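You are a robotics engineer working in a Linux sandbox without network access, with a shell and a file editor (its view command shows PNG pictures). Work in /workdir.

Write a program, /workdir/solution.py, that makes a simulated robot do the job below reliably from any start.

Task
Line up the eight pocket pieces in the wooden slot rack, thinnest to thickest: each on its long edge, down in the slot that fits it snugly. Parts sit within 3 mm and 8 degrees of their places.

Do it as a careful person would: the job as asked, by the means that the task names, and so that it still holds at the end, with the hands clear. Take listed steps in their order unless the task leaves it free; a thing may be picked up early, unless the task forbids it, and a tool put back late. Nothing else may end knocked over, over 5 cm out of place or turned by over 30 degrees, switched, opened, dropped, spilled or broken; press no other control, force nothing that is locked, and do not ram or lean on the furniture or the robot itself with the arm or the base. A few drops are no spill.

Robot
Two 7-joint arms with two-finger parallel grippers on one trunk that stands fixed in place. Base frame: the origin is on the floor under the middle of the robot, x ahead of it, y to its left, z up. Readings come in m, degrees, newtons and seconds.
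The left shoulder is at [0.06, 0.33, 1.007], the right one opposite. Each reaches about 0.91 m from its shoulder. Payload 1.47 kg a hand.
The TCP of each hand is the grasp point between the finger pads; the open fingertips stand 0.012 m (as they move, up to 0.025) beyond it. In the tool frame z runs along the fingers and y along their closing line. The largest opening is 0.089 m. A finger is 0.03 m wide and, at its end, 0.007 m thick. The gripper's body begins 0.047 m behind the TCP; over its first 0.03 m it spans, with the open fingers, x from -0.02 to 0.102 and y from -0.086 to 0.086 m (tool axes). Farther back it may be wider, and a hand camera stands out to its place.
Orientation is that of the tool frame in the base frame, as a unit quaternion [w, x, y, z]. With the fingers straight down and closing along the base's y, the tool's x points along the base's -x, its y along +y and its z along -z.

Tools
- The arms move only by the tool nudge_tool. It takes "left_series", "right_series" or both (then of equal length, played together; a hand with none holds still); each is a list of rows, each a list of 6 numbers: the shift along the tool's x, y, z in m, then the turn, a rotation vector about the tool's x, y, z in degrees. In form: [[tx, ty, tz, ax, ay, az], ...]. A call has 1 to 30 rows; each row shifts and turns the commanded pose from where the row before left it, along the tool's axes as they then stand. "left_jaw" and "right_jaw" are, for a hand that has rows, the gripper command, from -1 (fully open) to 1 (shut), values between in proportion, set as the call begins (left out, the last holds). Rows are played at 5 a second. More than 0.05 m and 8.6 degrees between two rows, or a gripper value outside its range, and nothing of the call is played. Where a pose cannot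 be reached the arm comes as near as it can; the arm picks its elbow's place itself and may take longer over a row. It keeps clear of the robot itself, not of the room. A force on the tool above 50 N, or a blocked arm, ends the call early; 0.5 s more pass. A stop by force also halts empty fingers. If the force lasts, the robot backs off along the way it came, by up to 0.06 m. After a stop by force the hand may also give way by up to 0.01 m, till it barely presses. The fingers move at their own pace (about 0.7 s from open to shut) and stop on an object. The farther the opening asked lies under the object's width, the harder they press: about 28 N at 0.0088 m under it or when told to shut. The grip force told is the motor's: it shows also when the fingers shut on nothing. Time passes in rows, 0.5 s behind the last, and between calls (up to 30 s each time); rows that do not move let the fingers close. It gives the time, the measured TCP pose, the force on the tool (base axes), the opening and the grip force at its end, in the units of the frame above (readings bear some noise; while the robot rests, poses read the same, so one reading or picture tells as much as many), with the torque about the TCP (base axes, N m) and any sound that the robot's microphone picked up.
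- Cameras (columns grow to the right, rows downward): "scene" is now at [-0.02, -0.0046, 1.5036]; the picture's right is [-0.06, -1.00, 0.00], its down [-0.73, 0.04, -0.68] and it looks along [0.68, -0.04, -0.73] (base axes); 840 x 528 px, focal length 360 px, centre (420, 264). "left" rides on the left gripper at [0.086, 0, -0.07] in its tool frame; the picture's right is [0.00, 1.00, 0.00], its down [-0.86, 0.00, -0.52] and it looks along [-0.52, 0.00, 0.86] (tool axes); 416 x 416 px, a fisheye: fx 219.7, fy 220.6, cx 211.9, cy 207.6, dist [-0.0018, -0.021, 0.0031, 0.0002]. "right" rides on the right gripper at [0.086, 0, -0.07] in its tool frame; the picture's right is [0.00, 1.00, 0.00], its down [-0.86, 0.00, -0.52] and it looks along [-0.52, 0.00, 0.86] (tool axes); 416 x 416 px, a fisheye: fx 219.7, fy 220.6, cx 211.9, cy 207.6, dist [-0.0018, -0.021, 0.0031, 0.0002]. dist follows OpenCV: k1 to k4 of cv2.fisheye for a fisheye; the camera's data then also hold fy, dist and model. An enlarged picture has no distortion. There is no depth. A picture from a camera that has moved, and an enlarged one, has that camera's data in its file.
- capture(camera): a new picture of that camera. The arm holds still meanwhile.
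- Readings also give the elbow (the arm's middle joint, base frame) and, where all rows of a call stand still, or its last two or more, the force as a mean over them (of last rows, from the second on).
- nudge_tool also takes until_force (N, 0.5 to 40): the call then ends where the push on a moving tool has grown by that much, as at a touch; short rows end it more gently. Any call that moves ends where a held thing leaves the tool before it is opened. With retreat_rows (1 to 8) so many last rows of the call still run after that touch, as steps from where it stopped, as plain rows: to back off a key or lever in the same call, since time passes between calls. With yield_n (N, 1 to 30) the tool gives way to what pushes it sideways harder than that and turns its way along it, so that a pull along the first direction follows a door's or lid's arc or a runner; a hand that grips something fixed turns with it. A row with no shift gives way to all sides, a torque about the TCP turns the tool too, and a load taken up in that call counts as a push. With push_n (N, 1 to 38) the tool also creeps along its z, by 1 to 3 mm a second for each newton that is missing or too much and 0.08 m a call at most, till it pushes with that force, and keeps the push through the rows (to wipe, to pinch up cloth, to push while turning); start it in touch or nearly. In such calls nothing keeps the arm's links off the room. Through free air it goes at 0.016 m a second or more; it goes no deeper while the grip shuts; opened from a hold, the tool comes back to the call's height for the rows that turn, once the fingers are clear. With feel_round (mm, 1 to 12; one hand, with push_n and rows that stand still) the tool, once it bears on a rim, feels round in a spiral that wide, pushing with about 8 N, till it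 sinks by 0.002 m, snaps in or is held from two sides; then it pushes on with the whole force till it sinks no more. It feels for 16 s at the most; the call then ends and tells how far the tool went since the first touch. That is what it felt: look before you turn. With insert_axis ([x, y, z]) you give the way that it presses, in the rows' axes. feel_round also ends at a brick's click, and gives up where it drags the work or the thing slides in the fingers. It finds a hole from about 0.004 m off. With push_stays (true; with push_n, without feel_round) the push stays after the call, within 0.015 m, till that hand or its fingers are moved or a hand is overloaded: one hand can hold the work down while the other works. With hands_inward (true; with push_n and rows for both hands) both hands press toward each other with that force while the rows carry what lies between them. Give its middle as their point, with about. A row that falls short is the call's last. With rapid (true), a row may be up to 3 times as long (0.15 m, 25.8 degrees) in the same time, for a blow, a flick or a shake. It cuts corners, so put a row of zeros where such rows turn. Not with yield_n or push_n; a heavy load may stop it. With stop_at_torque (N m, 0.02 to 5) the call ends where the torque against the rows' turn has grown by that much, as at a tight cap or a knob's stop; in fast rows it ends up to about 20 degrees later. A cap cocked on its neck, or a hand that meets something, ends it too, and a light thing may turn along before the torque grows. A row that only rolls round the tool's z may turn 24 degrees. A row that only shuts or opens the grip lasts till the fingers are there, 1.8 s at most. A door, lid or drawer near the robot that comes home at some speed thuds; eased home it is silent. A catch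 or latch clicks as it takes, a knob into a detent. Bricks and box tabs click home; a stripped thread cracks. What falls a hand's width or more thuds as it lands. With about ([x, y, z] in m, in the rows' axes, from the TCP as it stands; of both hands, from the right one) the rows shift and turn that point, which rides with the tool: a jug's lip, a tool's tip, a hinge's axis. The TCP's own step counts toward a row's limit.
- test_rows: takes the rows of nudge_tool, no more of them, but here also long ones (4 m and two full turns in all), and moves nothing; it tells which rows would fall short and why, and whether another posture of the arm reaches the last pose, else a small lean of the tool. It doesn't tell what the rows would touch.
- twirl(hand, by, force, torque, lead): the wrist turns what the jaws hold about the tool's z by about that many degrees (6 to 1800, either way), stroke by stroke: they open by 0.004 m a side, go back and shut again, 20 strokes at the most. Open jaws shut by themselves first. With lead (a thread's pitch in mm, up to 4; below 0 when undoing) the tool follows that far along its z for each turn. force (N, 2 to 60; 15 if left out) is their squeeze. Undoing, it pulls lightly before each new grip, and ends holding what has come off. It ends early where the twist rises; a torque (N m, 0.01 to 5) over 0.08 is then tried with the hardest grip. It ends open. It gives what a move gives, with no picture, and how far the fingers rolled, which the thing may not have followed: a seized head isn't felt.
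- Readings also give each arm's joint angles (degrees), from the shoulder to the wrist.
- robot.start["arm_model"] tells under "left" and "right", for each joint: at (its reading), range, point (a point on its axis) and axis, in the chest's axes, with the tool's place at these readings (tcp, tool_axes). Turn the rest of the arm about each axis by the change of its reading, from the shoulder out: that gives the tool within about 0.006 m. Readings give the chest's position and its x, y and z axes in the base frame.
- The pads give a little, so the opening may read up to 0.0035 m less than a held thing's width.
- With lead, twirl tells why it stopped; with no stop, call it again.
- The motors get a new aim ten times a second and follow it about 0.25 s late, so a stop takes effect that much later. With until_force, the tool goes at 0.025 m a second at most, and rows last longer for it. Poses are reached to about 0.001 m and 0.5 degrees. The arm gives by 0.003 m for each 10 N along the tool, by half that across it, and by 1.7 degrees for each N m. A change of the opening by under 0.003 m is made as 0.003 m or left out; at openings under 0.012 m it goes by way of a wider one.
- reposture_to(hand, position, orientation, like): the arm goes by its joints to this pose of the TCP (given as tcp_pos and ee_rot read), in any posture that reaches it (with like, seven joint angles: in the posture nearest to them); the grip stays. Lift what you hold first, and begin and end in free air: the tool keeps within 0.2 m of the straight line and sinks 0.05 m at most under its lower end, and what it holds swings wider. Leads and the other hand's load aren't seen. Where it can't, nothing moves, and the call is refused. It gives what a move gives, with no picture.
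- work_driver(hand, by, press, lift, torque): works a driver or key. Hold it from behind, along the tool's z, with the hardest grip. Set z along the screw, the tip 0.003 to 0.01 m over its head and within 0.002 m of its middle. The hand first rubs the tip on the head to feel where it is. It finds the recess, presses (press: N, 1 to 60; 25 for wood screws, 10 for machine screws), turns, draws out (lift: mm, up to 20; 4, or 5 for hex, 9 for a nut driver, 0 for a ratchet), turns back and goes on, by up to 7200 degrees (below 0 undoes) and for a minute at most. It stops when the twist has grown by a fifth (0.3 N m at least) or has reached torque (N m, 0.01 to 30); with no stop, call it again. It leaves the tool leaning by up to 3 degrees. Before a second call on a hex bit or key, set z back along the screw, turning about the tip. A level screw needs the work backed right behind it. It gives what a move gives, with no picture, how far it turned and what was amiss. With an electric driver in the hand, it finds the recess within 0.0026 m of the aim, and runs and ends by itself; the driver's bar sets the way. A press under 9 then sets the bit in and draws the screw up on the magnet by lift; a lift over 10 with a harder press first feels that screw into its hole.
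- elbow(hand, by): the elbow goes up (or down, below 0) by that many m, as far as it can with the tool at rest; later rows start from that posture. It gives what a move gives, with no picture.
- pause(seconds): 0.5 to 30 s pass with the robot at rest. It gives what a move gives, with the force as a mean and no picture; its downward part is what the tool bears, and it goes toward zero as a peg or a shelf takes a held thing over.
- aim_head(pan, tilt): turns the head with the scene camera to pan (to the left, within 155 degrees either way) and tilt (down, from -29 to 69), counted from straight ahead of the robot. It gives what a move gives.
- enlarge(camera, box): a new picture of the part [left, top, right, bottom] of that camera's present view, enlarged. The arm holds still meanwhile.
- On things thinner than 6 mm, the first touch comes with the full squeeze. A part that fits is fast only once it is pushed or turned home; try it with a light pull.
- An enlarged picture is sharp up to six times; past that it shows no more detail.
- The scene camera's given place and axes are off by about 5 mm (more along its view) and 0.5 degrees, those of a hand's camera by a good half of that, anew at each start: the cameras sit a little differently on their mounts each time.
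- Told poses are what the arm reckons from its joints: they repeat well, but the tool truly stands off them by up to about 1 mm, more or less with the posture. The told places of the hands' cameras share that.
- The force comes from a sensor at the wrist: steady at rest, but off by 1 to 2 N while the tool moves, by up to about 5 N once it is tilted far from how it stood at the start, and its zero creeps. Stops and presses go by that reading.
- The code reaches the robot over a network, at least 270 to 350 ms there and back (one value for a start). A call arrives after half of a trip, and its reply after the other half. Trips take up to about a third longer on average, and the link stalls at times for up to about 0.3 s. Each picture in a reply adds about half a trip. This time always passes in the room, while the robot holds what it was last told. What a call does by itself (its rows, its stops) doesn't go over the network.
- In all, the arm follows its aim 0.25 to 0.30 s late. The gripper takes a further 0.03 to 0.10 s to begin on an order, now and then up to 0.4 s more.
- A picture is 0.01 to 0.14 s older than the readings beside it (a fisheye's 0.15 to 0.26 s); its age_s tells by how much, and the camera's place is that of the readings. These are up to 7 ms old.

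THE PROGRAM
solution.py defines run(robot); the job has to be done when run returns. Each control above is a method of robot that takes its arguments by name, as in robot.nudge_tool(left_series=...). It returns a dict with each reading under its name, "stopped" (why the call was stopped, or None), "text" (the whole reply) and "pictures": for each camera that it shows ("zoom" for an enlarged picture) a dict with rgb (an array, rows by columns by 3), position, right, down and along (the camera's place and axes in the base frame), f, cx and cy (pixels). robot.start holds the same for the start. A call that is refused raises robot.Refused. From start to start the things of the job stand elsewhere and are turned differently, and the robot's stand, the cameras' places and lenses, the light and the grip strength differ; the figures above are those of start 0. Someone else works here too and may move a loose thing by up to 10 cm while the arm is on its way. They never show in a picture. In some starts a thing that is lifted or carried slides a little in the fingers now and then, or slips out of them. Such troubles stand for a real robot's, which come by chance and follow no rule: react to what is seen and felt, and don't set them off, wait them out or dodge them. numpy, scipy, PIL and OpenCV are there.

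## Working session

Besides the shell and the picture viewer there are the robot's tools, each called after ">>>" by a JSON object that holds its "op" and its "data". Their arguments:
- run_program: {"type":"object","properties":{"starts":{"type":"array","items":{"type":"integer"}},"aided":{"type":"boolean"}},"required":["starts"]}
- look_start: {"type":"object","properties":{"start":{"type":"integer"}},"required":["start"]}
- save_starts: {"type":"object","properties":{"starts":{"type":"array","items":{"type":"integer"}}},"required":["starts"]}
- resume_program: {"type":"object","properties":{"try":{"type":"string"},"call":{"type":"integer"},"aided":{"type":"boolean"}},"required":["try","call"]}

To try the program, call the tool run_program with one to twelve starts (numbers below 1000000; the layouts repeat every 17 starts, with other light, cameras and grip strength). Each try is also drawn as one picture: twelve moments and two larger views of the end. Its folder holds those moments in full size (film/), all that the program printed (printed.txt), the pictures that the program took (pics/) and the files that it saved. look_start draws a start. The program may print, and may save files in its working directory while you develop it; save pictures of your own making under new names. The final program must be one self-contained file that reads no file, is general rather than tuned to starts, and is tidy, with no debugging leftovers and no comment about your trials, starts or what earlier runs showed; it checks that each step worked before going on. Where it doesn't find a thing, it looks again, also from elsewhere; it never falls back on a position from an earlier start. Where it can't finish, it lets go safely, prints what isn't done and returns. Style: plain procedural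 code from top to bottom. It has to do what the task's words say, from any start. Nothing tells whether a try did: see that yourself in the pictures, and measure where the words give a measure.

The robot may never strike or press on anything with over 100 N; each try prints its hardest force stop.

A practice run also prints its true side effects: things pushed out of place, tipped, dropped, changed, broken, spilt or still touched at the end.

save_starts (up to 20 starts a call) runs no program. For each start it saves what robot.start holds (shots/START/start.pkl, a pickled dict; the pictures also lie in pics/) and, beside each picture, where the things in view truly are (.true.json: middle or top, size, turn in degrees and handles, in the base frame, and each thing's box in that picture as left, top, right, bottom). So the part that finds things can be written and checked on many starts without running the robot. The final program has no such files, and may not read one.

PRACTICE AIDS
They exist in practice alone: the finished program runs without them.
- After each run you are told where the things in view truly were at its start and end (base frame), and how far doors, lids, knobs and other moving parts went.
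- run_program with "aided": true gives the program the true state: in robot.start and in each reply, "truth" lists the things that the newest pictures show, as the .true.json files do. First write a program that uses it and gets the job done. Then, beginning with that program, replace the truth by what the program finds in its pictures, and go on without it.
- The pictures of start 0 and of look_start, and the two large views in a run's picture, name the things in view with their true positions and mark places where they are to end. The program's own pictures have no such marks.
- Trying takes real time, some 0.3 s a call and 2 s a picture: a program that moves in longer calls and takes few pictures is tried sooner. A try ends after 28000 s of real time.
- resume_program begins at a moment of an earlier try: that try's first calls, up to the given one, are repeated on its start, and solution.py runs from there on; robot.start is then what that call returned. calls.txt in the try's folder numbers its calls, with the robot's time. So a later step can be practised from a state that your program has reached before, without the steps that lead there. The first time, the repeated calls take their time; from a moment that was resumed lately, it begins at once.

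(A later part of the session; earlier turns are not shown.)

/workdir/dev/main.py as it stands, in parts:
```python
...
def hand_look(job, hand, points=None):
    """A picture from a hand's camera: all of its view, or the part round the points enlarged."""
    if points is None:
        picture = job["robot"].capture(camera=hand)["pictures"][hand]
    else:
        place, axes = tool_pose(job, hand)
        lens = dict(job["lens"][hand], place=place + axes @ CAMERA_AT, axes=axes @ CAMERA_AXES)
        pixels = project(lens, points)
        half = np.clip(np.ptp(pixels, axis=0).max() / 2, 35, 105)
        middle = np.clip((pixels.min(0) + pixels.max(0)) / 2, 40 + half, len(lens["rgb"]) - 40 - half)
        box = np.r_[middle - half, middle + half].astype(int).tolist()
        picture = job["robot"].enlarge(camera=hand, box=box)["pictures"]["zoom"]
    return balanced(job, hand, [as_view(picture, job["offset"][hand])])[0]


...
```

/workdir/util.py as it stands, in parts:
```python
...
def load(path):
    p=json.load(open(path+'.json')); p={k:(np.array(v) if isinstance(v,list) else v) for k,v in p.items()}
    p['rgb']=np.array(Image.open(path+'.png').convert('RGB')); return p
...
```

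>>> {"op": "run_program", "data": {"starts": [2001,2002,2003,2004,2005,2006,2007,2008,2009,2010,2011,2012]}}

```text
start 2001: the program ran to its end; ended at 414 s after 204 calls; force stops 0; side effects: none; picture: runs/040_start2001/film.png
truly, at the start (base frame, m): slot rack middle [0.609, 0.01, 0.775], turned -86.0 degrees; bottle opener middle [0.548, -0.333, 0.781], turned -82.0 degrees; key finder middle [0.643, 0.377, 0.783], turned -99.0 degrees; keyring light middle [0.637, -0.242, 0.781], turned 82.0 degrees; pocket loupe middle [0.549, 0.292, 0.783], turned -83.0 degrees; pocket compass middle [0.553, 0.382, 0.784], turned 91.0 degrees; pill case middle [0.638, -0.332, 0.782], turned -99.0 degrees; pocket tape measure middle [0.547, -0.243, 0.785], turned -87.0 degrees; pocket level middle [0.639, 0.287, 0.781], turned -97.0 degrees; line-up parts board middle [0.593, -0.287, 0.764], turned -90.0 degrees; line-up parts board middle [0.596, 0.335, 0.764], turned -93.0 degrees
truly, at the end (base frame, m): slot rack middle [0.609, 0.01, 0.775], turned -86.0 degrees; bottle opener middle [0.607, 0.151, 0.791], turned -86.0 degrees; key finder middle [0.611, 0.117, 0.793], turned -86.0 degrees; keyring light middle [0.613, 0.083, 0.791], turned 94.0 degrees; pocket loupe middle [0.616, 0.045, 0.793], turned -86.0 degrees; pocket compass middle [0.618, 0.006, 0.794], turned 94.0 degrees; pill case middle [0.621, -0.034, 0.792], turned -86.0 degrees; pocket tape measure middle [0.624, -0.077, 0.795], turned -86.0 degrees; pocket level middle [0.627, -0.122, 0.791], turned -86.0 degrees; line-up parts board middle [0.596, 0.335, 0.764], turned -93.0 degrees; line-up parts board middle [0.593, -0.287, 0.764], turned -90.0 degrees
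truly, parts that move: carabiner gate turns from 0 (shut) to 32 (open) degrees: -0 at the start, -0 to -0 on the way, -0 at the end; lifting lever turns from 0 (shut) to 38 (open) degrees: -0 at the start, -0 to -0 on the way, -0 at the end; gauge plunger slides from 0 (shut) to 30 (open) mm: -0 at the start, -0 to -0 on the way, -0 at the end; tare key slides from 0 (shut) to 2 (open) mm: -0 at the start, -0 to -0 on the way, -0 at the end; scale power key slides from 0 (shut) to 2 (open) mm: -0 at the start, -0 to -0 on the way, -0 at the end
All eight pieces stand in their slots.

start 2002: the program ran to its end; ended at 1080 s after 445 calls; force stops 0; side effects: lineup pills on the floor; picture: runs/040_start2002/film.png
truly, at the start (base frame, m): slot rack middle [0.727, -0.048, 0.775], turned -100.0 degrees; bottle opener middle [0.657, -0.42, 0.781], turned -75.0 degrees; key finder middle [0.74, 0.306, 0.783], turned -100.0 degrees; keyring light middle [0.736, -0.32, 0.781], turned 89.0 degrees; pocket loupe middle [0.643, 0.223, 0.783], turned -84.0 degrees; pocket compass middle [0.65, 0.312, 0.784], turned 90.0 degrees; pill case middle [0.746, -0.41, 0.782], turned -92.0 degrees; pocket tape measure middle [0.646, -0.331, 0.785], turned -80.0 degrees; pocket level middle [0.733, 0.216, 0.781], turned -98.0 degrees; line-up parts board middle [0.696, -0.37, 0.764], turned -83.0 degrees; line-up parts board middle [0.692, 0.264, 0.764], turned -94.0 degrees
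truly, at the end (base frame, m): slot rack middle [0.727, -0.048, 0.775], turned -100.0 degrees; bottle opener middle [0.76, 0.089, 0.791], turned -100.0 degrees; key finder middle [0.755, 0.056, 0.793], turned -100.0 degrees; keyring light middle [0.749, 0.022, 0.791], turned 80.0 degrees; pocket loupe middle [0.741, -0.014, 0.793], turned -100.0 degrees; pocket compass middle [0.735, -0.054, 0.794], turned 80.0 degrees; pill case middle [0.293, -0.741, 0.009], turned 125.0 degrees; pocket tape measure middle [0.72, -0.135, 0.795], turned -100.0 degrees; pocket level middle [0.711, -0.181, 0.791], turned -100.0 degrees
truly, parts that move: carabiner gate turns from 0 (shut) to 32 (open) degrees: -0 at the start, -0 to -0 on the way, -0 at the end; orange pen thumb slider slides from 0 (shut) to 8 (open) mm: 0 at the start, 0 to 0 on the way, 0 at the end; lifting lever turns from 0 (shut) to 38 (open) degrees: -0 at the start, -0 to -0 on the way, -0 at the end; tare key slides from 0 (shut) to 2 (open) mm: -0 at the start, -0 to -0 on the way, -0 at the end; scale power key slides from 0 (shut) to 2 (open) mm: -0 at the start, -0 to -0 on the way, -0 at the end; fob light button slides from 0 (shut) to 2 (open) mm: -0 at the start, -0 to -0 on the way, -0 at the end
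Not in its slot: pill case

start 2003: the program ran to its end; ended at 373 s after 190 calls; force stops 0; side effects: none; picture: runs/040_start2003/film.png
truly, at the start (base frame, m): slot rack middle [0.623, 0.092, 0.775], turned -93.0 degrees; bottle opener middle [0.576, -0.29, 0.781], turned -80.0 degrees; key finder middle [0.655, 0.465, 0.783], turned -102.0 degrees; keyring light middle [0.663, -0.196, 0.781], turned 84.0 degrees; pocket loupe middle [0.556, 0.384, 0.783], turned -86.0 degrees; pocket compass middle [0.565, 0.474, 0.784], turned 88.0 degrees; pill case middle [0.666, -0.286, 0.782], turned -97.0 degrees; pocket tape measure middle [0.573, -0.2, 0.785], turned -85.0 degrees; pocket level middle [0.646, 0.375, 0.781], turned -100.0 degrees; line-up parts board middle [0.605, 0.425, 0.764], turned -96.0 degrees; line-up parts board middle [0.619, -0.243, 0.764], turned -88.0 degrees
truly, at the end (base frame, m): slot rack middle [0.623, 0.092, 0.775], turned -93.0 degrees; bottle opener middle [0.637, 0.232, 0.791], turned -93.0 degrees; key finder middle [0.637, 0.198, 0.793], turned -93.0 degrees; keyring light middle [0.634, 0.163, 0.791], turned 87.0 degrees; pocket loupe middle [0.633, 0.126, 0.793], turned -93.0 degrees; pocket compass middle [0.632, 0.087, 0.794], turned 87.0 degrees; pill case middle [0.63, 0.046, 0.792], turned -93.0 degrees; pocket tape measure middle [0.627, 0.003, 0.795], turned -93.0 degrees; pocket level middle [0.625, -0.041, 0.791], turned -93.0 degrees; line-up parts board middle [0.605, 0.425, 0.764], turned -96.0 degrees
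truly, parts that move: carabiner gate turns from 0 (shut) to 32 (open) degrees: -0 at the start, -0 to -0 on the way, -0 at the end; lifting lever turns from 0 (shut) to 38 (open) degrees: -0 at the start, -0 to -0 on the way, -0 at the end; tare key slides from 0 (shut) to 2 (open) mm: -0 at the start, -0 to -0 on the way, -0 at the end; scale power key slides from 0 (shut) to 2 (open) mm: -0 at the start, -0 to -0 on the way, -0 at the end
All eight pieces stand in their slots.

start 2004: the program ran to its end; ended at 440 s after 223 calls; force stops 0; side effects: none; picture: runs/040_start2004/film.png
truly, at the start (base frame, m): slot rack middle [0.739, 0.041, 0.775], turned -86.0 degrees; bottle opener middle [0.638, -0.327, 0.781], turned -81.0 degrees; key finder middle [0.744, 0.402, 0.783], turned -86.0 degrees; keyring light middle [0.726, -0.236, 0.781], turned 83.0 degrees; pocket loupe middle [0.671, 0.297, 0.783], turned -70.0 degrees; pocket compass middle [0.655, 0.386, 0.784], turned 104.0 degrees; pill case middle [0.728, -0.326, 0.782], turned -98.0 degrees; pocket tape measure middle [0.636, -0.237, 0.785], turned -86.0 degrees; pocket level middle [0.76, 0.313, 0.781], turned -84.0 degrees; line-up parts board middle [0.707, 0.349, 0.764], turned -80.0 degrees; line-up parts board middle [0.682, -0.281, 0.764], turned -89.0 degrees
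truly, at the end (base frame, m): slot rack middle [0.738, 0.041, 0.775], turned -86.0 degrees; bottle opener middle [0.737, 0.182, 0.791], turned -86.0 degrees; key finder middle [0.74, 0.149, 0.793], turned -86.0 degrees; keyring light middle [0.742, 0.114, 0.791], turned 94.0 degrees; pocket loupe middle [0.745, 0.077, 0.793], turned -86.0 degrees; pocket compass middle [0.748, 0.038, 0.794], turned 94.0 degrees; pill case middle [0.75, -0.003, 0.792], turned -86.0 degrees; pocket tape measure middle [0.754, -0.046, 0.795], turned -86.0 degrees; pocket level middle [0.756, -0.09, 0.791], turned -86.0 degrees
truly, parts that move: carabiner gate turns from 0 (shut) to 32 (open) degrees: -0 at the start, -0 to -0 on the way, -0 at the end; lifting lever turns from 0 (shut) to 38 (open) degrees: -0 at the start, -0 to -0 on the way, -0 at the end; gauge plunger slides from 0 (shut) to 30 (open) mm: -0 at the start, -0 to -0 on the way, -0 at the end; tare key slides from 0 (shut) to 2 (open) mm: -0 at the start, -0 to -0 on the way, -0 at the end; scale power key slides from 0 (shut) to 2 (open) mm: -0 at the start, -0 to -0 on the way, -0 at the end; orange pen thumb slider slides from 0 (shut) to 8 (open) mm: 0 at the start, 0 to 0 on the way, 0 at the end
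All eight pieces stand in their slots.

start 2005: the program ran to its end; ended at 577 s after 262 calls; force stops 0; side effects: none; picture: runs/040_start2005/film.png
truly, at the start (base frame, m): slot rack middle [0.694, -0.071, 0.778], turned 74.0 degrees; bottle opener middle [0.662, -0.385, 0.781], turned -81.0 degrees; key finder middle [0.735, 0.357, 0.783], turned -93.0 degrees; keyring light middle [0.75, -0.293, 0.781], turned 83.0 degrees; pocket loupe middle [0.651, 0.262, 0.783], turned -77.0 degrees; pocket compass middle [0.646, 0.352, 0.784], turned 97.0 degrees; pill case middle [0.752, -0.383, 0.782], turned -98.0 degrees; pocket tape measure middle [0.66, -0.295, 0.785], turned -86.0 degrees; pocket level middle [0.741, 0.267, 0.781], turned -91.0 degrees
truly, at the end (base frame, m): slot rack middle [0.694, -0.071, 0.778], turned 75.0 degrees; bottle opener middle [0.648, -0.203, 0.796], turned -106.0 degrees; key finder middle [0.659, -0.171, 0.798], turned -105.0 degrees; keyring light middle [0.667, -0.137, 0.796], turned 75.0 degrees; pocket loupe middle [0.678, -0.103, 0.796], turned -105.0 degrees; pocket compass middle [0.688, -0.064, 0.797], turned -105.0 degrees; pill case middle [0.699, -0.025, 0.795], turned -105.0 degrees; pocket tape measure middle [0.711, 0.017, 0.796], turned -105.0 degrees; pocket level middle [0.722, 0.059, 0.792], turned -105.0 degrees
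truly, parts that move: carabiner gate turns from 0 (shut) to 32 (open) degrees: -0 at the start, -0 to -0 on the way, -0 at the end; orange pen thumb slider slides from 0 (shut) to 8 (open) mm: 0 at the start, 0 to 0 on the way, 0 at the end; tare key slides from 0 (shut) to 2 (open) mm: -0 at the start, -0 to -0 on the way, -0 at the end; fob light button slides from 0 (shut) to 2 (open) mm: -0 at the start, -0 to -0 on the way, -0 at the end; caliper slider slides from 0 (shut) to 150 (open) mm: -0 at the start, -0 to -0 on the way, -0 at the end; lifting lever turns from 0 (shut) to 38 (open) degrees: -0 at the start, -0 to -0 on the way, -0 at the end; gauge plunger slides from 0 (shut) to 30 (open) mm: -0 at the start, -0 to -0 on the way, -0 at the end
All eight pieces stand in their slots.

start 2006: the program ran to its end; ended at 402 s after 205 calls; force stops 0; side effects: none; picture: runs/040_start2006/film.png
truly, at the start (base frame, m): slot rack middle [0.663, 0.053, 0.778], turned -81.0 degrees; bottle opener middle [0.646, -0.308, 0.781], turned -83.0 degrees; key finder middle [0.749, 0.365, 0.783], turned -94.0 degrees; keyring light middle [0.738, -0.221, 0.781], turned 81.0 degrees; pocket loupe middle [0.661, 0.272, 0.783], turned -78.0 degrees; pocket compass middle [0.659, 0.362, 0.784], turned 96.0 degrees; pill case middle [0.736, -0.311, 0.782], turned -100.0 degrees; pocket tape measure middle [0.648, -0.218, 0.785], turned -88.0 degrees; pocket level middle [0.751, 0.275, 0.781], turned -92.0 degrees; line-up parts board middle [0.692, -0.265, 0.764], turned -91.0 degrees; line-up parts board middle [0.705, 0.319, 0.764], turned -88.0 degrees
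truly, at the end (base frame, m): slot rack middle [0.663, 0.053, 0.778], turned -81.0 degrees; bottle opener middle [0.649, 0.192, 0.796], turned -81.0 degrees; key finder middle [0.655, 0.159, 0.798], turned -81.0 degrees; keyring light middle [0.661, 0.125, 0.796], turned 99.0 degrees; pocket loupe middle [0.667, 0.089, 0.797], turned -81.0 degrees; pocket compass middle [0.673, 0.05, 0.797], turned 99.0 degrees; pill case middle [0.677, 0.01, 0.795], turned -81.0 degrees; pocket tape measure middle [0.685, -0.033, 0.796], turned -81.0 degrees; pocket level middle [0.692, -0.077, 0.792], turned -81.0 degrees
truly, parts that move: lifting lever turns from 0 (shut) to 38 (open) degrees: -0 at the start, -0 to -0 on the way, -0 at the end; tare key slides from 0 (shut) to 2 (open) mm: -0 at the start, -0 to -0 on the way, -0 at the end; scale power key slides from 0 (shut) to 2 (open) mm: -0 at the start, -0 to -0 on the way, -0 at the end; carabiner gate turns from 0 (shut) to 32 (open) degrees: -0 at the start, -0 to -0 on the way, -0 at the end; fob light button slides from 0 (shut) to 2 (open) mm: -0 at the start, -0 to -0 on the way, -0 at the end
All eight pieces stand in their slots.

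start 2007: the program ran to its end; ended at 361 s after 189 calls; force stops 0; side effects: none; picture: runs/040_start2007/film.png
truly, at the start (base frame, m): slot rack middle [0.542, -0.04, 0.778], turned 77.0 degrees; bottle opener middle [0.498, -0.355, 0.781], turned -81.0 degrees; key finder middle [0.603, 0.317, 0.783], turned -107.0 degrees; keyring light middle [0.585, -0.262, 0.781], turned 83.0 degrees; pocket loupe middle [0.497, 0.246, 0.783], turned -91.0 degrees; pocket compass middle [0.515, 0.334, 0.784], turned 83.0 degrees; pill case middle [0.588, -0.352, 0.782], turned -98.0 degrees; pocket tape measure middle [0.495, -0.265, 0.785], turned -86.0 degrees; pocket level middle [0.586, 0.229, 0.781], turned -105.0 degrees; line-up parts board middle [0.541, -0.308, 0.764], turned -89.0 degrees; line-up parts board middle [0.55, 0.281, 0.764], turned -101.0 degrees
truly, at the end (base frame, m): slot rack middle [0.542, -0.04, 0.778], turned 77.0 degrees; bottle opener middle [0.502, -0.174, 0.796], turned -104.0 degrees; key finder middle [0.511, -0.142, 0.798], turned -104.0 degrees; keyring light middle [0.517, -0.107, 0.796], turned 77.0 degrees; pocket loupe middle [0.527, -0.072, 0.796], turned -103.0 degrees; pocket compass middle [0.536, -0.035, 0.797], turned 77.0 degrees; pill case middle [0.545, 0.006, 0.795], turned -103.0 degrees; pocket tape measure middle [0.555, 0.048, 0.796], turned -103.0 degrees; pocket level middle [0.566, 0.091, 0.792], turned -103.0 degrees; line-up parts board middle [0.542, -0.308, 0.764], turned -89.0 degrees; capsule cap middle [0.72, -0.447, 0.802], turned -90.0 degrees; yellow fob light middle [0.717, -0.489, 0.768], turned -29.0 degrees; fob light button middle [0.726, -0.494, 0.773],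 slid to -0.0 (shut 0.0, open 0.002); pill capsule middle [0.72, -0.447, 0.782], turned -90.0 degrees; digital caliper middle [0.732, 0.641, 0.763], turned -88.0 degrees; line-up parts board middle [0.55, 0.281, 0.764], turned -101.0 degrees
truly, parts that move: caliper slider slides from 0 (shut) to 150 (open) mm: -0 at the start, -0 to -0 on the way, -0 at the end; fob light button slides from 0 (shut) to 2 (open) mm: -0 at the start, -0 to -0 on the way, -0 at the end; carabiner gate turns from 0 (shut) to 32 (open) degrees: -0 at the start, -0 to -0 on the way, -0 at the end; orange pen thumb slider slides from 0 (shut) to 8 (open) mm: 0 at the start, 0 to 0 on the way, 0 at the end; tare key slides from 0 (shut) to 2 (open) mm: -0 at the start, -0 to -0 on the way, -0 at the end; scale power key slides from 0 (shut) to 2 (open) mm: -0 at the start, -0 to -0 on the way, -0 at the end; lifting lever turns from 0 (shut) to 38 (open) degrees: -0 at the start, -0 to -0 on the way, -0 at the end
All eight pieces stand in their slots.

start 2008: the program ran to its end; ended at 511 s after 235 calls; force stops 0; side effects: none; picture: runs/040_start2008/film.png
truly, at the start (base frame, m): slot rack middle [0.531, 0.006, 0.775], turned 109.0 degrees; bottle opener middle [0.517, -0.373, 0.781], turned -75.0 degrees; key finder middle [0.594, 0.378, 0.783], turned -103.0 degrees; keyring light middle [0.595, -0.273, 0.781], turned 89.0 degrees; pocket loupe middle [0.494, 0.299, 0.783], turned -87.0 degrees; pocket compass middle [0.504, 0.389, 0.784], turned 87.0 degrees; pill case middle [0.606, -0.362, 0.782], turned -92.0 degrees; pocket tape measure middle [0.506, -0.283, 0.785], turned -80.0 degrees; pocket level middle [0.583, 0.289, 0.781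], turned -101.0 degrees; line-up parts board middle [0.544, 0.339, 0.764], turned -97.0 degrees; line-up parts board middle [0.556, -0.323, 0.764], turned -83.0 degrees
truly, at the end (base frame, m): slot rack middle [0.531, 0.006, 0.775], turned 109.0 degrees; bottle opener middle [0.57, -0.128, 0.791], turned -70.0 degrees; key finder middle [0.559, -0.098, 0.793], turned -71.0 degrees; keyring light middle [0.548, -0.065, 0.791], turned 109.0 degrees; pocket loupe middle [0.535, -0.03, 0.793], turned -71.0 degrees; pocket compass middle [0.522, 0.007, 0.794], turned 109.0 degrees; pill case middle [0.509, 0.047, 0.792], turned -71.0 degrees; pocket tape measure middle [0.496, 0.088, 0.795], turned -71.0 degrees; pocket level middle [0.481, 0.129, 0.791], turned -71.0 degrees; line-up parts board middle [0.544, 0.339, 0.764], turned -97.0 degrees; line-up parts board middle [0.556, -0.323, 0.764], turned -83.0 degrees; capsule cap middle [0.72, -0.447, 0.802], turned -90.0 degrees; yellow fob light middle [0.717, -0.489, 0.768], turned -29.0 degrees; fob light button middle [0.726, -0.494, 0.773], slid to -0.0 (shut 0.0, open 0.002); pill capsule middle [0.72, -0.447, 0.782], turned -90.0 degrees; digital caliper middle [0.732, 0.641, 0.763], turned -88.0 degrees
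truly, parts that move: caliper slider slides from 0 (shut) to 150 (open) mm: -0 at the start, -0 to -0 on the way, -0 at the end; fob light button slides from 0 (shut) to 2 (open) mm: -0 at the start, -0 to -0 on the way, -0 at the end; carabiner gate turns from 0 (shut) to 32 (open) degrees: -0 at the start, -0 to -0 on the way, -0 at the end; tare key slides from 0 (shut) to 2 (open) mm: -0 at the start, -0 to -0 on the way, -0 at the end; lifting lever turns from 0 (shut) to 38 (open) degrees: -0 at the start, -0 to -0 on the way, -0 at the end
All eight pieces stand in their slots.

start 2009: the program ran to its end; ended at 422 s after 210 calls; force stops 0; side effects: none; picture: runs/040_start2009/film.png
truly, at the start (base frame, m): slot rack middle [0.6, 0.103, 0.775], turned -93.0 degrees; bottle opener middle [0.506, -0.234, 0.781], turned -81.0 degrees; key finder middle [0.606, 0.492, 0.783], turned -97.0 degrees; keyring light middle [0.595, -0.142, 0.781], turned 83.0 degrees; pocket loupe middle [0.514, 0.404, 0.783], turned -81.0 degrees; pocket compass middle [0.516, 0.494, 0.784], turned 93.0 degrees; pill case middle [0.596, -0.232, 0.782], turned -98.0 degrees; pocket tape measure middle [0.505, -0.144, 0.785], turned -86.0 degrees; pocket level middle [0.604, 0.402, 0.781], turned -95.0 degrees; line-up parts board middle [0.551, -0.188, 0.764], turned -89.0 degrees; line-up parts board middle [0.56, 0.448, 0.764], turned -91.0 degrees
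truly, at the end (base frame, m): slot rack middle [0.6, 0.103, 0.775], turned -93.0 degrees; bottle opener middle [0.616, 0.243, 0.791], turned -93.0 degrees; key finder middle [0.613, 0.21, 0.793], turned -93.0 degrees; keyring light middle [0.612, 0.175, 0.791], turned 87.0 degrees; pocket loupe middle [0.611, 0.138, 0.793], turned -93.0 degrees; pocket compass middle [0.607, 0.099, 0.794], turned 87.0 degrees; pill case middle [0.607, 0.058, 0.792], turned -93.0 degrees; pocket tape measure middle [0.603, 0.015, 0.795], turned -93.0 degrees; pocket level middle [0.601, -0.03, 0.791], turned -93.0 degrees; line-up parts board middle [0.56, 0.448, 0.764], turned -91.0 degrees; scale power key middle [0.73, 0.534, 0.777], slid to -0.0 (shut 0.0, open 0.002); tare key middle [0.726, 0.466, 0.777], slid to -0.0 (shut 0.0, open 0.002)
truly, parts that move: scale power key slides from 0 (shut) to 2 (open) mm: -0 at the start, -0 to -0 on the way, -0 at the end; tare key slides from 0 (shut) to 2 (open) mm: -0 at the start, -0 to -0 on the way, -0 at the end; carabiner gate turns from 0 (shut) to 32 (open) degrees: -0 at the start, -0 to -0 on the way, -0 at the end; lifting lever turns from 0 (shut) to 38 (open) degrees: -0 at the start, -0 to -0 on the way, -0 at the end; gauge plunger slides from 0 (shut) to 30 (open) mm: -0 at the start, -0 to -0 on the way, -0 at the end; fob light button slides from 0 (shut) to 2 (open) mm: -0 at the start, -0 to -0 on the way, -0 at the end; orange pen thumb slider slides from 0 (shut) to 8 (open) mm: 0 at the start, 0 to 0 on the way, 0 at the end
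All eight pieces stand in their slots.

start 2010: the program ran to its end; ended at 401 s after 196 calls; force stops 0; side effects: none; picture: runs/040_start2010/film.png
truly, at the start (base frame, m): slot rack middle [0.661, 0.037, 0.775], turned -93.0 degrees; bottle opener middle [0.565, -0.295, 0.781], turned -82.0 degrees; key finder middle [0.654, 0.394, 0.783], turned -99.0 degrees; keyring light middle [0.655, -0.205, 0.781], turned 82.0 degrees; pocket loupe middle [0.559, 0.309, 0.783], turned -83.0 degrees; pocket compass middle [0.564, 0.399, 0.784], turned 91.0 degrees; pill case middle [0.655, -0.295, 0.782], turned -99.0 degrees; pocket tape measure middle [0.565, -0.205, 0.785], turned -87.0 degrees; pocket level middle [0.649, 0.304, 0.781], turned -97.0 degrees; line-up parts board middle [0.607, 0.351, 0.764], turned -93.0 degrees; line-up parts board middle [0.61, -0.25, 0.764], turned -90.0 degrees
truly, at the end (base frame, m): slot rack middle [0.661, 0.037, 0.775], turned -93.0 degrees; bottle opener middle [0.676, 0.177, 0.791], turned -93.0 degrees; key finder middle [0.674, 0.144, 0.793], turned -92.0 degrees; keyring light middle [0.672, 0.109, 0.791], turned 87.0 degrees; pocket loupe middle [0.671, 0.071, 0.793], turned -93.0 degrees; pocket compass middle [0.669, 0.033, 0.794], turned 87.0 degrees; pill case middle [0.667, -0.008, 0.792], turned -93.0 degrees; pocket tape measure middle [0.664, -0.052, 0.795], turned -93.0 degrees; pocket level middle [0.663, -0.097, 0.791], turned -93.0 degrees; line-up parts board middle [0.607, 0.351, 0.764], turned -93.0 degrees
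truly, parts that move: carabiner gate turns from 0 (shut) to 32 (open) degrees: -0 at the start, -0 to -0 on the way, -0 at the end; lifting lever turns from 0 (shut) to 38 (open) degrees: -0 at the start, -0 to -0 on the way, -0 at the end; gauge plunger slides from 0 (shut) to 30 (open) mm: -0 at the start, -0 to -0 on the way, -0 at the end; tare key slides from 0 (shut) to 2 (open) mm: -0 at the start, -0 to -0 on the way, -0 at the end; scale power key slides from 0 (shut) to 2 (open) mm: -0 at the start, -0 to -0 on the way, -0 at the end; orange pen thumb slider slides from 0 (shut) to 8 (open) mm: 0 at the start, 0 to 0 on the way, 0 at the end; white pen thumb slider slides from 0 (shut) to 8 (open) mm: 0 at the start, 0 to 0 on the way, 0 at the end
All eight pieces stand in their slots.

start 2011: the program ran to its end; ended at 483 s after 229 calls; force stops 0; side effects: none; picture: runs/040_start2011/film.png
truly, at the start (base frame, m): slot rack middle [0.697, 0.026, 0.778], turned -96.0 degrees; bottle opener middle [0.64, -0.289, 0.781], turned -82.0 degrees; key finder middle [0.762, 0.427, 0.783], turned -95.0 degrees; keyring light middle [0.729, -0.198, 0.781], turned 82.0 degrees; pocket loupe middle [0.673, 0.336, 0.783], turned -79.0 degrees; pocket compass middle [0.672, 0.426, 0.784], turned 95.0 degrees; pill case middle [0.73, -0.288, 0.782], turned -99.0 degrees; pocket tape measure middle [0.639, -0.199, 0.785], turned -87.0 degrees; pocket level middle [0.763, 0.337, 0.781], turned -93.0 degrees; line-up parts board middle [0.684, -0.244, 0.764], turned -90.0 degrees
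truly, at the end (base frame, m): slot rack middle [0.697, 0.026, 0.778], turned -96.0 degrees; bottle opener middle [0.72, 0.164, 0.791], turned -95.0 degrees; key finder middle [0.717, 0.132, 0.794], turned -96.0 degrees; keyring light middle [0.713, 0.097, 0.793], turned 84.0 degrees; pocket loupe middle [0.71, 0.06, 0.795], turned -95.0 degrees; pocket compass middle [0.706, 0.021, 0.797], turned 84.0 degrees; pill case middle [0.702, -0.019, 0.796], turned -96.0 degrees; pocket tape measure middle [0.697, -0.062, 0.799], turned -95.0 degrees; pocket level middle [0.692, -0.108, 0.797], turned -96.0 degrees
truly, parts that move: carabiner gate turns from 0 (shut) to 32 (open) degrees: -0 at the start, -0 to -0 on the way, -0 at the end; orange pen thumb slider slides from 0 (shut) to 8 (open) mm: 0 at the start, 0 to 0 on the way, 0 at the end; tare key slides from 0 (shut) to 2 (open) mm: -0 at the start, -0 to -0 on the way, -0 at the end; lifting lever turns from 0 (shut) to 38 (open) degrees: -0 at the start, -0 to -0 on the way, -0 at the end; gauge plunger slides from 0 (shut) to 30 (open) mm: -0 at the start, -0 to -0 on the way, -0 at the end; caliper slider slides from 0 (shut) to 150 (open) mm: -0 at the start, -0 to -0 on the way, -0 at the end
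All eight pieces stand in their slots.

start 2012: the program ran to its end; ended at 419 s after 208 calls; force stops 0; side effects: none; picture: runs/040_start2012/film.png
truly, at the start (base frame, m): slot rack middle [0.659, 0.087, 0.775], turned -89.0 degrees; bottle opener middle [0.546, -0.286, 0.781], turned -90.0 degrees; key finder middle [0.654, 0.43, 0.783], turned -103.0 degrees; keyring light middle [0.648, -0.21, 0.781], turned 74.0 degrees; pocket loupe middle [0.554, 0.352, 0.783], turned -87.0 degrees; pocket compass middle [0.565, 0.441, 0.784], turned 87.0 degrees; pill case middle [0.635, -0.299, 0.782], turned -107.0 degrees; pocket tape measure middle [0.559, -0.197, 0.785], turned -95.0 degrees; pocket level middle [0.643, 0.341, 0.781], turned -101.0 degrees; line-up parts board middle [0.604, 0.391, 0.764], turned -97.0 degrees; pocket scale middle [0.822, 0.498, 0.769], turned -93.0 degrees; line-up parts board middle [0.597, -0.248, 0.764], turned -98.0 degrees
truly, at the end (base frame, m): slot rack middle [0.659, 0.087, 0.775], turned -89.0 degrees; bottle opener middle [0.665, 0.228, 0.791], turned -89.0 degrees; key finder middle [0.666, 0.194, 0.793], turned -89.0 degrees; keyring light middle [0.667, 0.16, 0.791], turned 91.0 degrees; pocket loupe middle [0.667, 0.122, 0.793], turned -89.0 degrees; pocket compass middle [0.668, 0.083, 0.794], turned 91.0 degrees; pill case middle [0.669, 0.043, 0.792], turned -89.0 degrees; pocket tape measure middle [0.669, 0.0, 0.795], turned -89.0 degrees; pocket level middle [0.671, -0.045, 0.791], turned -89.0 degrees; line-up parts board middle [0.604, 0.391, 0.764], turned -97.0 degrees
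truly, parts that move: carabiner gate turns from 0 (shut) to 32 (open) degrees: -0 at the start, -0 to -0 on the way, -0 at the end; lifting lever turns from 0 (shut) to 38 (open) degrees: -0 at the start, -0 to -0 on the way, -0 at the end; gauge plunger slides from 0 (shut) to 30 (open) mm: -0 at the start, -0 to -0 on the way, -0 at the end; tare key slides from 0 (shut) to 2 (open) mm: -0 at the start, -0 to -0 on the way, -0 at the end; scale power key slides from 0 (shut) to 2 (open) mm: -0 at the start, -0 to -0 on the way, -0 at the end; fob light button slides from 0 (shut) to 2 (open) mm: -0 at the start, -0 to -0 on the way, -0 at the end
All eight pieces stand in their slots.
```

```bash
cd /workdir/runs/040_start2002; sed -n 95,215p calls.txt | sed 's/ s nudge_tool/n/; s/ s enlarge/E/; s/ s reposture_to/R/; s/ s capture/C/' | tr '\n' ' '; echo; python - <<'E'
import json,glob,os
for f in sorted(glob.glob('pics/*.json'))[28:66]:
    d=json.load(open(f)); print(os.path.basename(f)[:8], d.get('position'), end=' | ')
E
```

```text
95 213.1n 96 215.6n 97 216.8n 98 218.3n 99 219.7n 100 220.1E 101 222.3n 102 224.2n 103 226.0n 104 234.5n 105 235.8n 106 237.2n 107 237.6E 108 239.6n 109 241.8n 110 243.0n 111 244.5n 112 247.3n 113 248.6n 114 250.2n 115 250.6E 116 252.6n 117 254.9n 118 256.3n 119 258.6n 120 260.0n 121 263.7n 122 264.1E 123 266.8n 124 267.1E 125 269.6n 126 273.0n 127 274.4n 128 276.2n 129 280.9n 130 281.2E 131 283.3n 132 286.1n 133 287.4n 134 289.1n 135 289.5E 136 291.3n 137 292.8n 138 295.0n 139 296.3n 140 298.5n 141 299.9n 142 304.2n 143 304.6E 144 307.6n 145 308.0E 146 310.5n 147 314.0n 148 315.5n 149 317.1n 150 321.4n 151 321.7E 152 324.5n 153 325.6n 154 326.7n 155 329.5n 156 330.8n 157 332.5n 158 332.8E 159 334.9n 160 337.2n 161 339.2n 162 341.5n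 163 342.9n 164 346.5n 165 346.9E 166 349.1n 167 349.4E 168 351.9n 169 355.2n 170 356.7n 171 358.2n 172 362.2n 173 365.5R 174 365.9E 175 366.4E 176 366.9E 177 382.4n 178 382.7E 179 385.7n 180 386.0E 181 388.5n 182 391.8n 183 393.2n 184 394.9n 185 397.9n 186 398.3E 187 400.5n 188 401.6n 189 404.6n 190 405.8n 191 407.4n 192 407.9E 193 409.7n 194 411.9n 195 413.6n 196 415.7n 197 417.2n 198 422.5n 199 424.6R 200 429.0n 201 429.4E 202 432.5n 203 432.9E 204 437.1n 205 439.0R 206 439.3E 207 439.8E 208 440.3E 209 455.5n 210 455.9E 211 458.4n 212 458.7E 213 463.5n 214 464.6R 215 465.0E 
111_zoom [0.7627, -0.051, 1.019] | 113_zoom [0.77, -0.021, 0.9961] | 115_zoom [0.7686, -0.0191, 0.9835] | 118_zoom [0.7698, -0.0187, 0.9961] | 124_zoom [0.7308, -0.0112, 0.9736] | 133_zoom [0.7343, -0.0126, 0.9731] | 142_zoom [0.7692, -0.0196, 0.9957] | 150_zoom [0.7015, -0.471, 0.9933] | 152_zoom [0.6621, -0.4179, 0.979] | 159_zoom [0.7281, 0.0951, 0.978] | 164_zoom [0.7664, 0.0882, 0.9899] | 173_zoom [0.7885, -0.3621, 0.9931] | 175_zoom [0.7423, -0.3191, 0.978] | 182_zoom [0.7153, 0.0271, 0.9799] | 190_zoom [0.7538, 0.0214, 0.9884] | 197_zoom [0.7925, -0.4587, 0.9933] | 200_zoom [0.8152, -0.4102, 0.9511] | 207_zoom [-0.0208, -0.0001, 1.5022] | 208_zoom [-0.0208, -0.0001, 1.5022] | 209_zoom [-0.0208, -0.0001, 1.5022] | 212_zoom [0.7901, 0.3491, 0.9958] | 214_zoom [0.788, 0.2975, 0.965] | 220_zoom [0.7703, 0.0536, 0.9633] | 227_zoom [0.8012, 0.0497, 0.975] | 237_zoom [0.7897, -0.4585, 0.9936] | 239_zoom [0.8004, -0.3699, 0.9931] | 242_zoom [-0.0208, -0.0001, 1.5022] | 243_zoom [-0.0208, -0.0001, 1.5022] | 244_zoom [-0.0208, -0.0001, 1.5022] | 247_zoom [0.7905, -0.4615, 0.9932] | 249_zoom [0.8008, -0.3714, 0.9929] | 252_zoom [-0.0208, -0.0001, 1.5022] | 253_zoom [-0.0208, -0.0001, 1.5022] | 254_zoom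 [-0.0208, -0.0001, 1.5022] | 257_zoom [0.6974, -0.3754, 0.9963] | 259_zoom [0.713, -0.3183, 0.9515] | 265_zoom [0.7578, -0.1407, 0.9509] | 270_zoom [0.787, -0.1479, 0.9619] | 
```

View /workdir/runs/040_start2002/film.png

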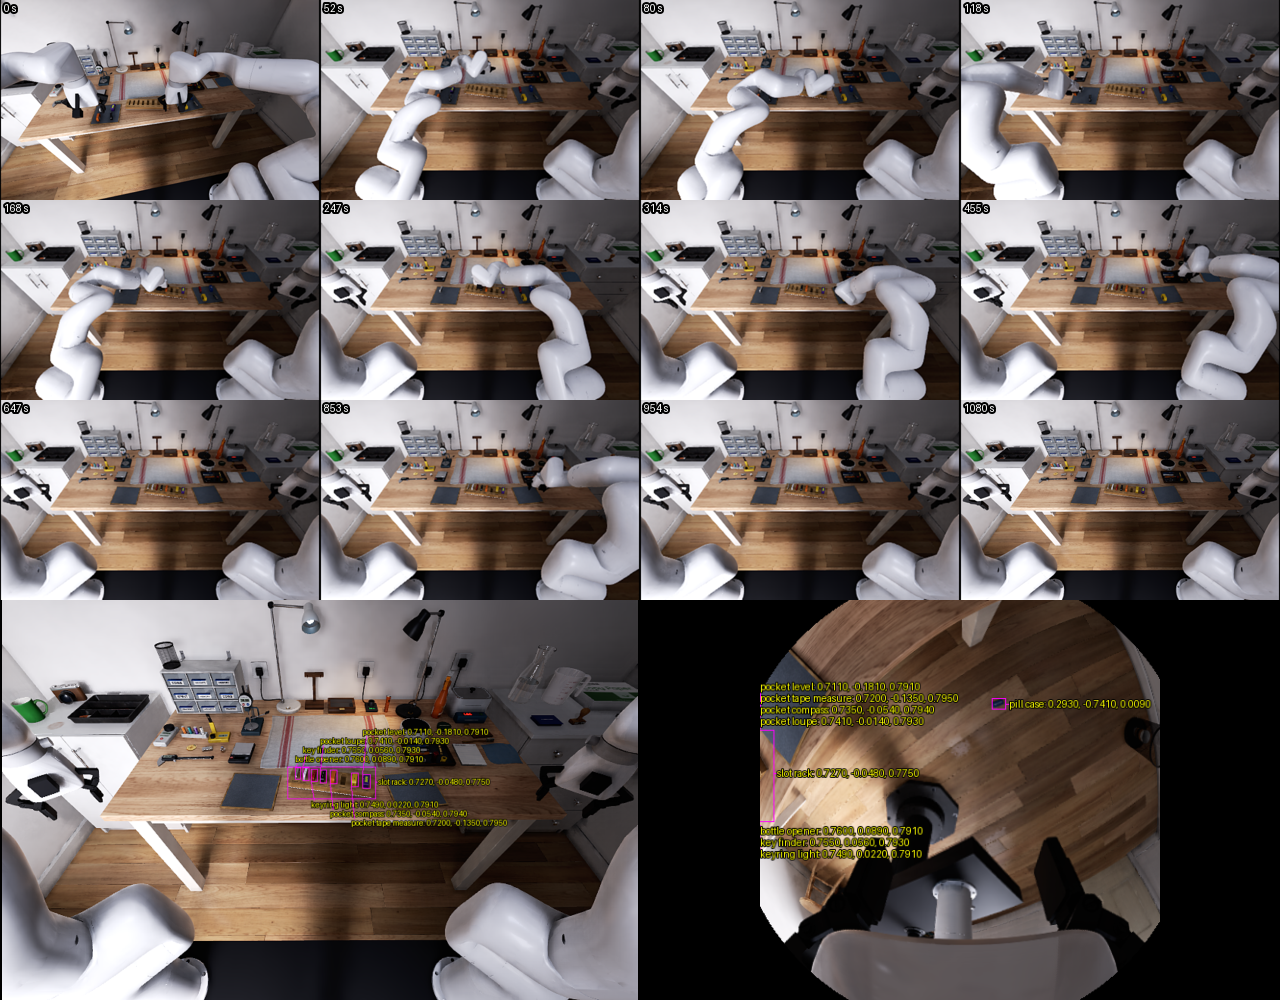

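```bash
cd /workdir && md5sum solution.py dev/clean_v10.py && ls runs/040_start2002 runs/040_start2002/film && sed -n 160,185p runs/040_start2002/calls.txt | cut -c1-330 && cat runs/040_start2002/printed.txt
```

```text
042381127f1b3244cb16414e9f216342  solution.py
042381127f1b3244cb16414e9f216342  dev/clean_v10.py
runs/040_start2002:
calls.txt
film
film.png
pics
printed.txt
solution.py

runs/040_start2002/film:
00_0s.png
01_52s.png
02_80s.png
03_118s.png
04_168s.png
05_247s.png
06_314s.png
07_455s.png
08_647s.png
09_853s.png
10_954s.png
11_1080s.png
160 337.2 s nudge_tool
161 339.2 s nudge_tool
162 341.5 s nudge_tool
163 342.9 s nudge_tool
164 346.5 s nudge_tool
165 346.9 s enlarge
166 349.1 s nudge_tool
167 349.4 s enlarge
168 351.9 s nudge_tool
169 355.2 s nudge_tool
170 356.7 s nudge_tool
171 358.2 s nudge_tool
172 362.2 s nudge_tool
173 365.5 s reposture_to
174 365.9 s enlarge
175 366.4 s enlarge
176 366.9 s enlarge
177 382.4 s nudge_tool
178 382.7 s enlarge
179 385.7 s nudge_tool
180 386.0 s enlarge
181 388.5 s nudge_tool
182 391.8 s nudge_tool
183 393.2 s nudge_tool
184 394.9 s nudge_tool
185 397.9 s nudge_tool
Not in its slot: pill case
```

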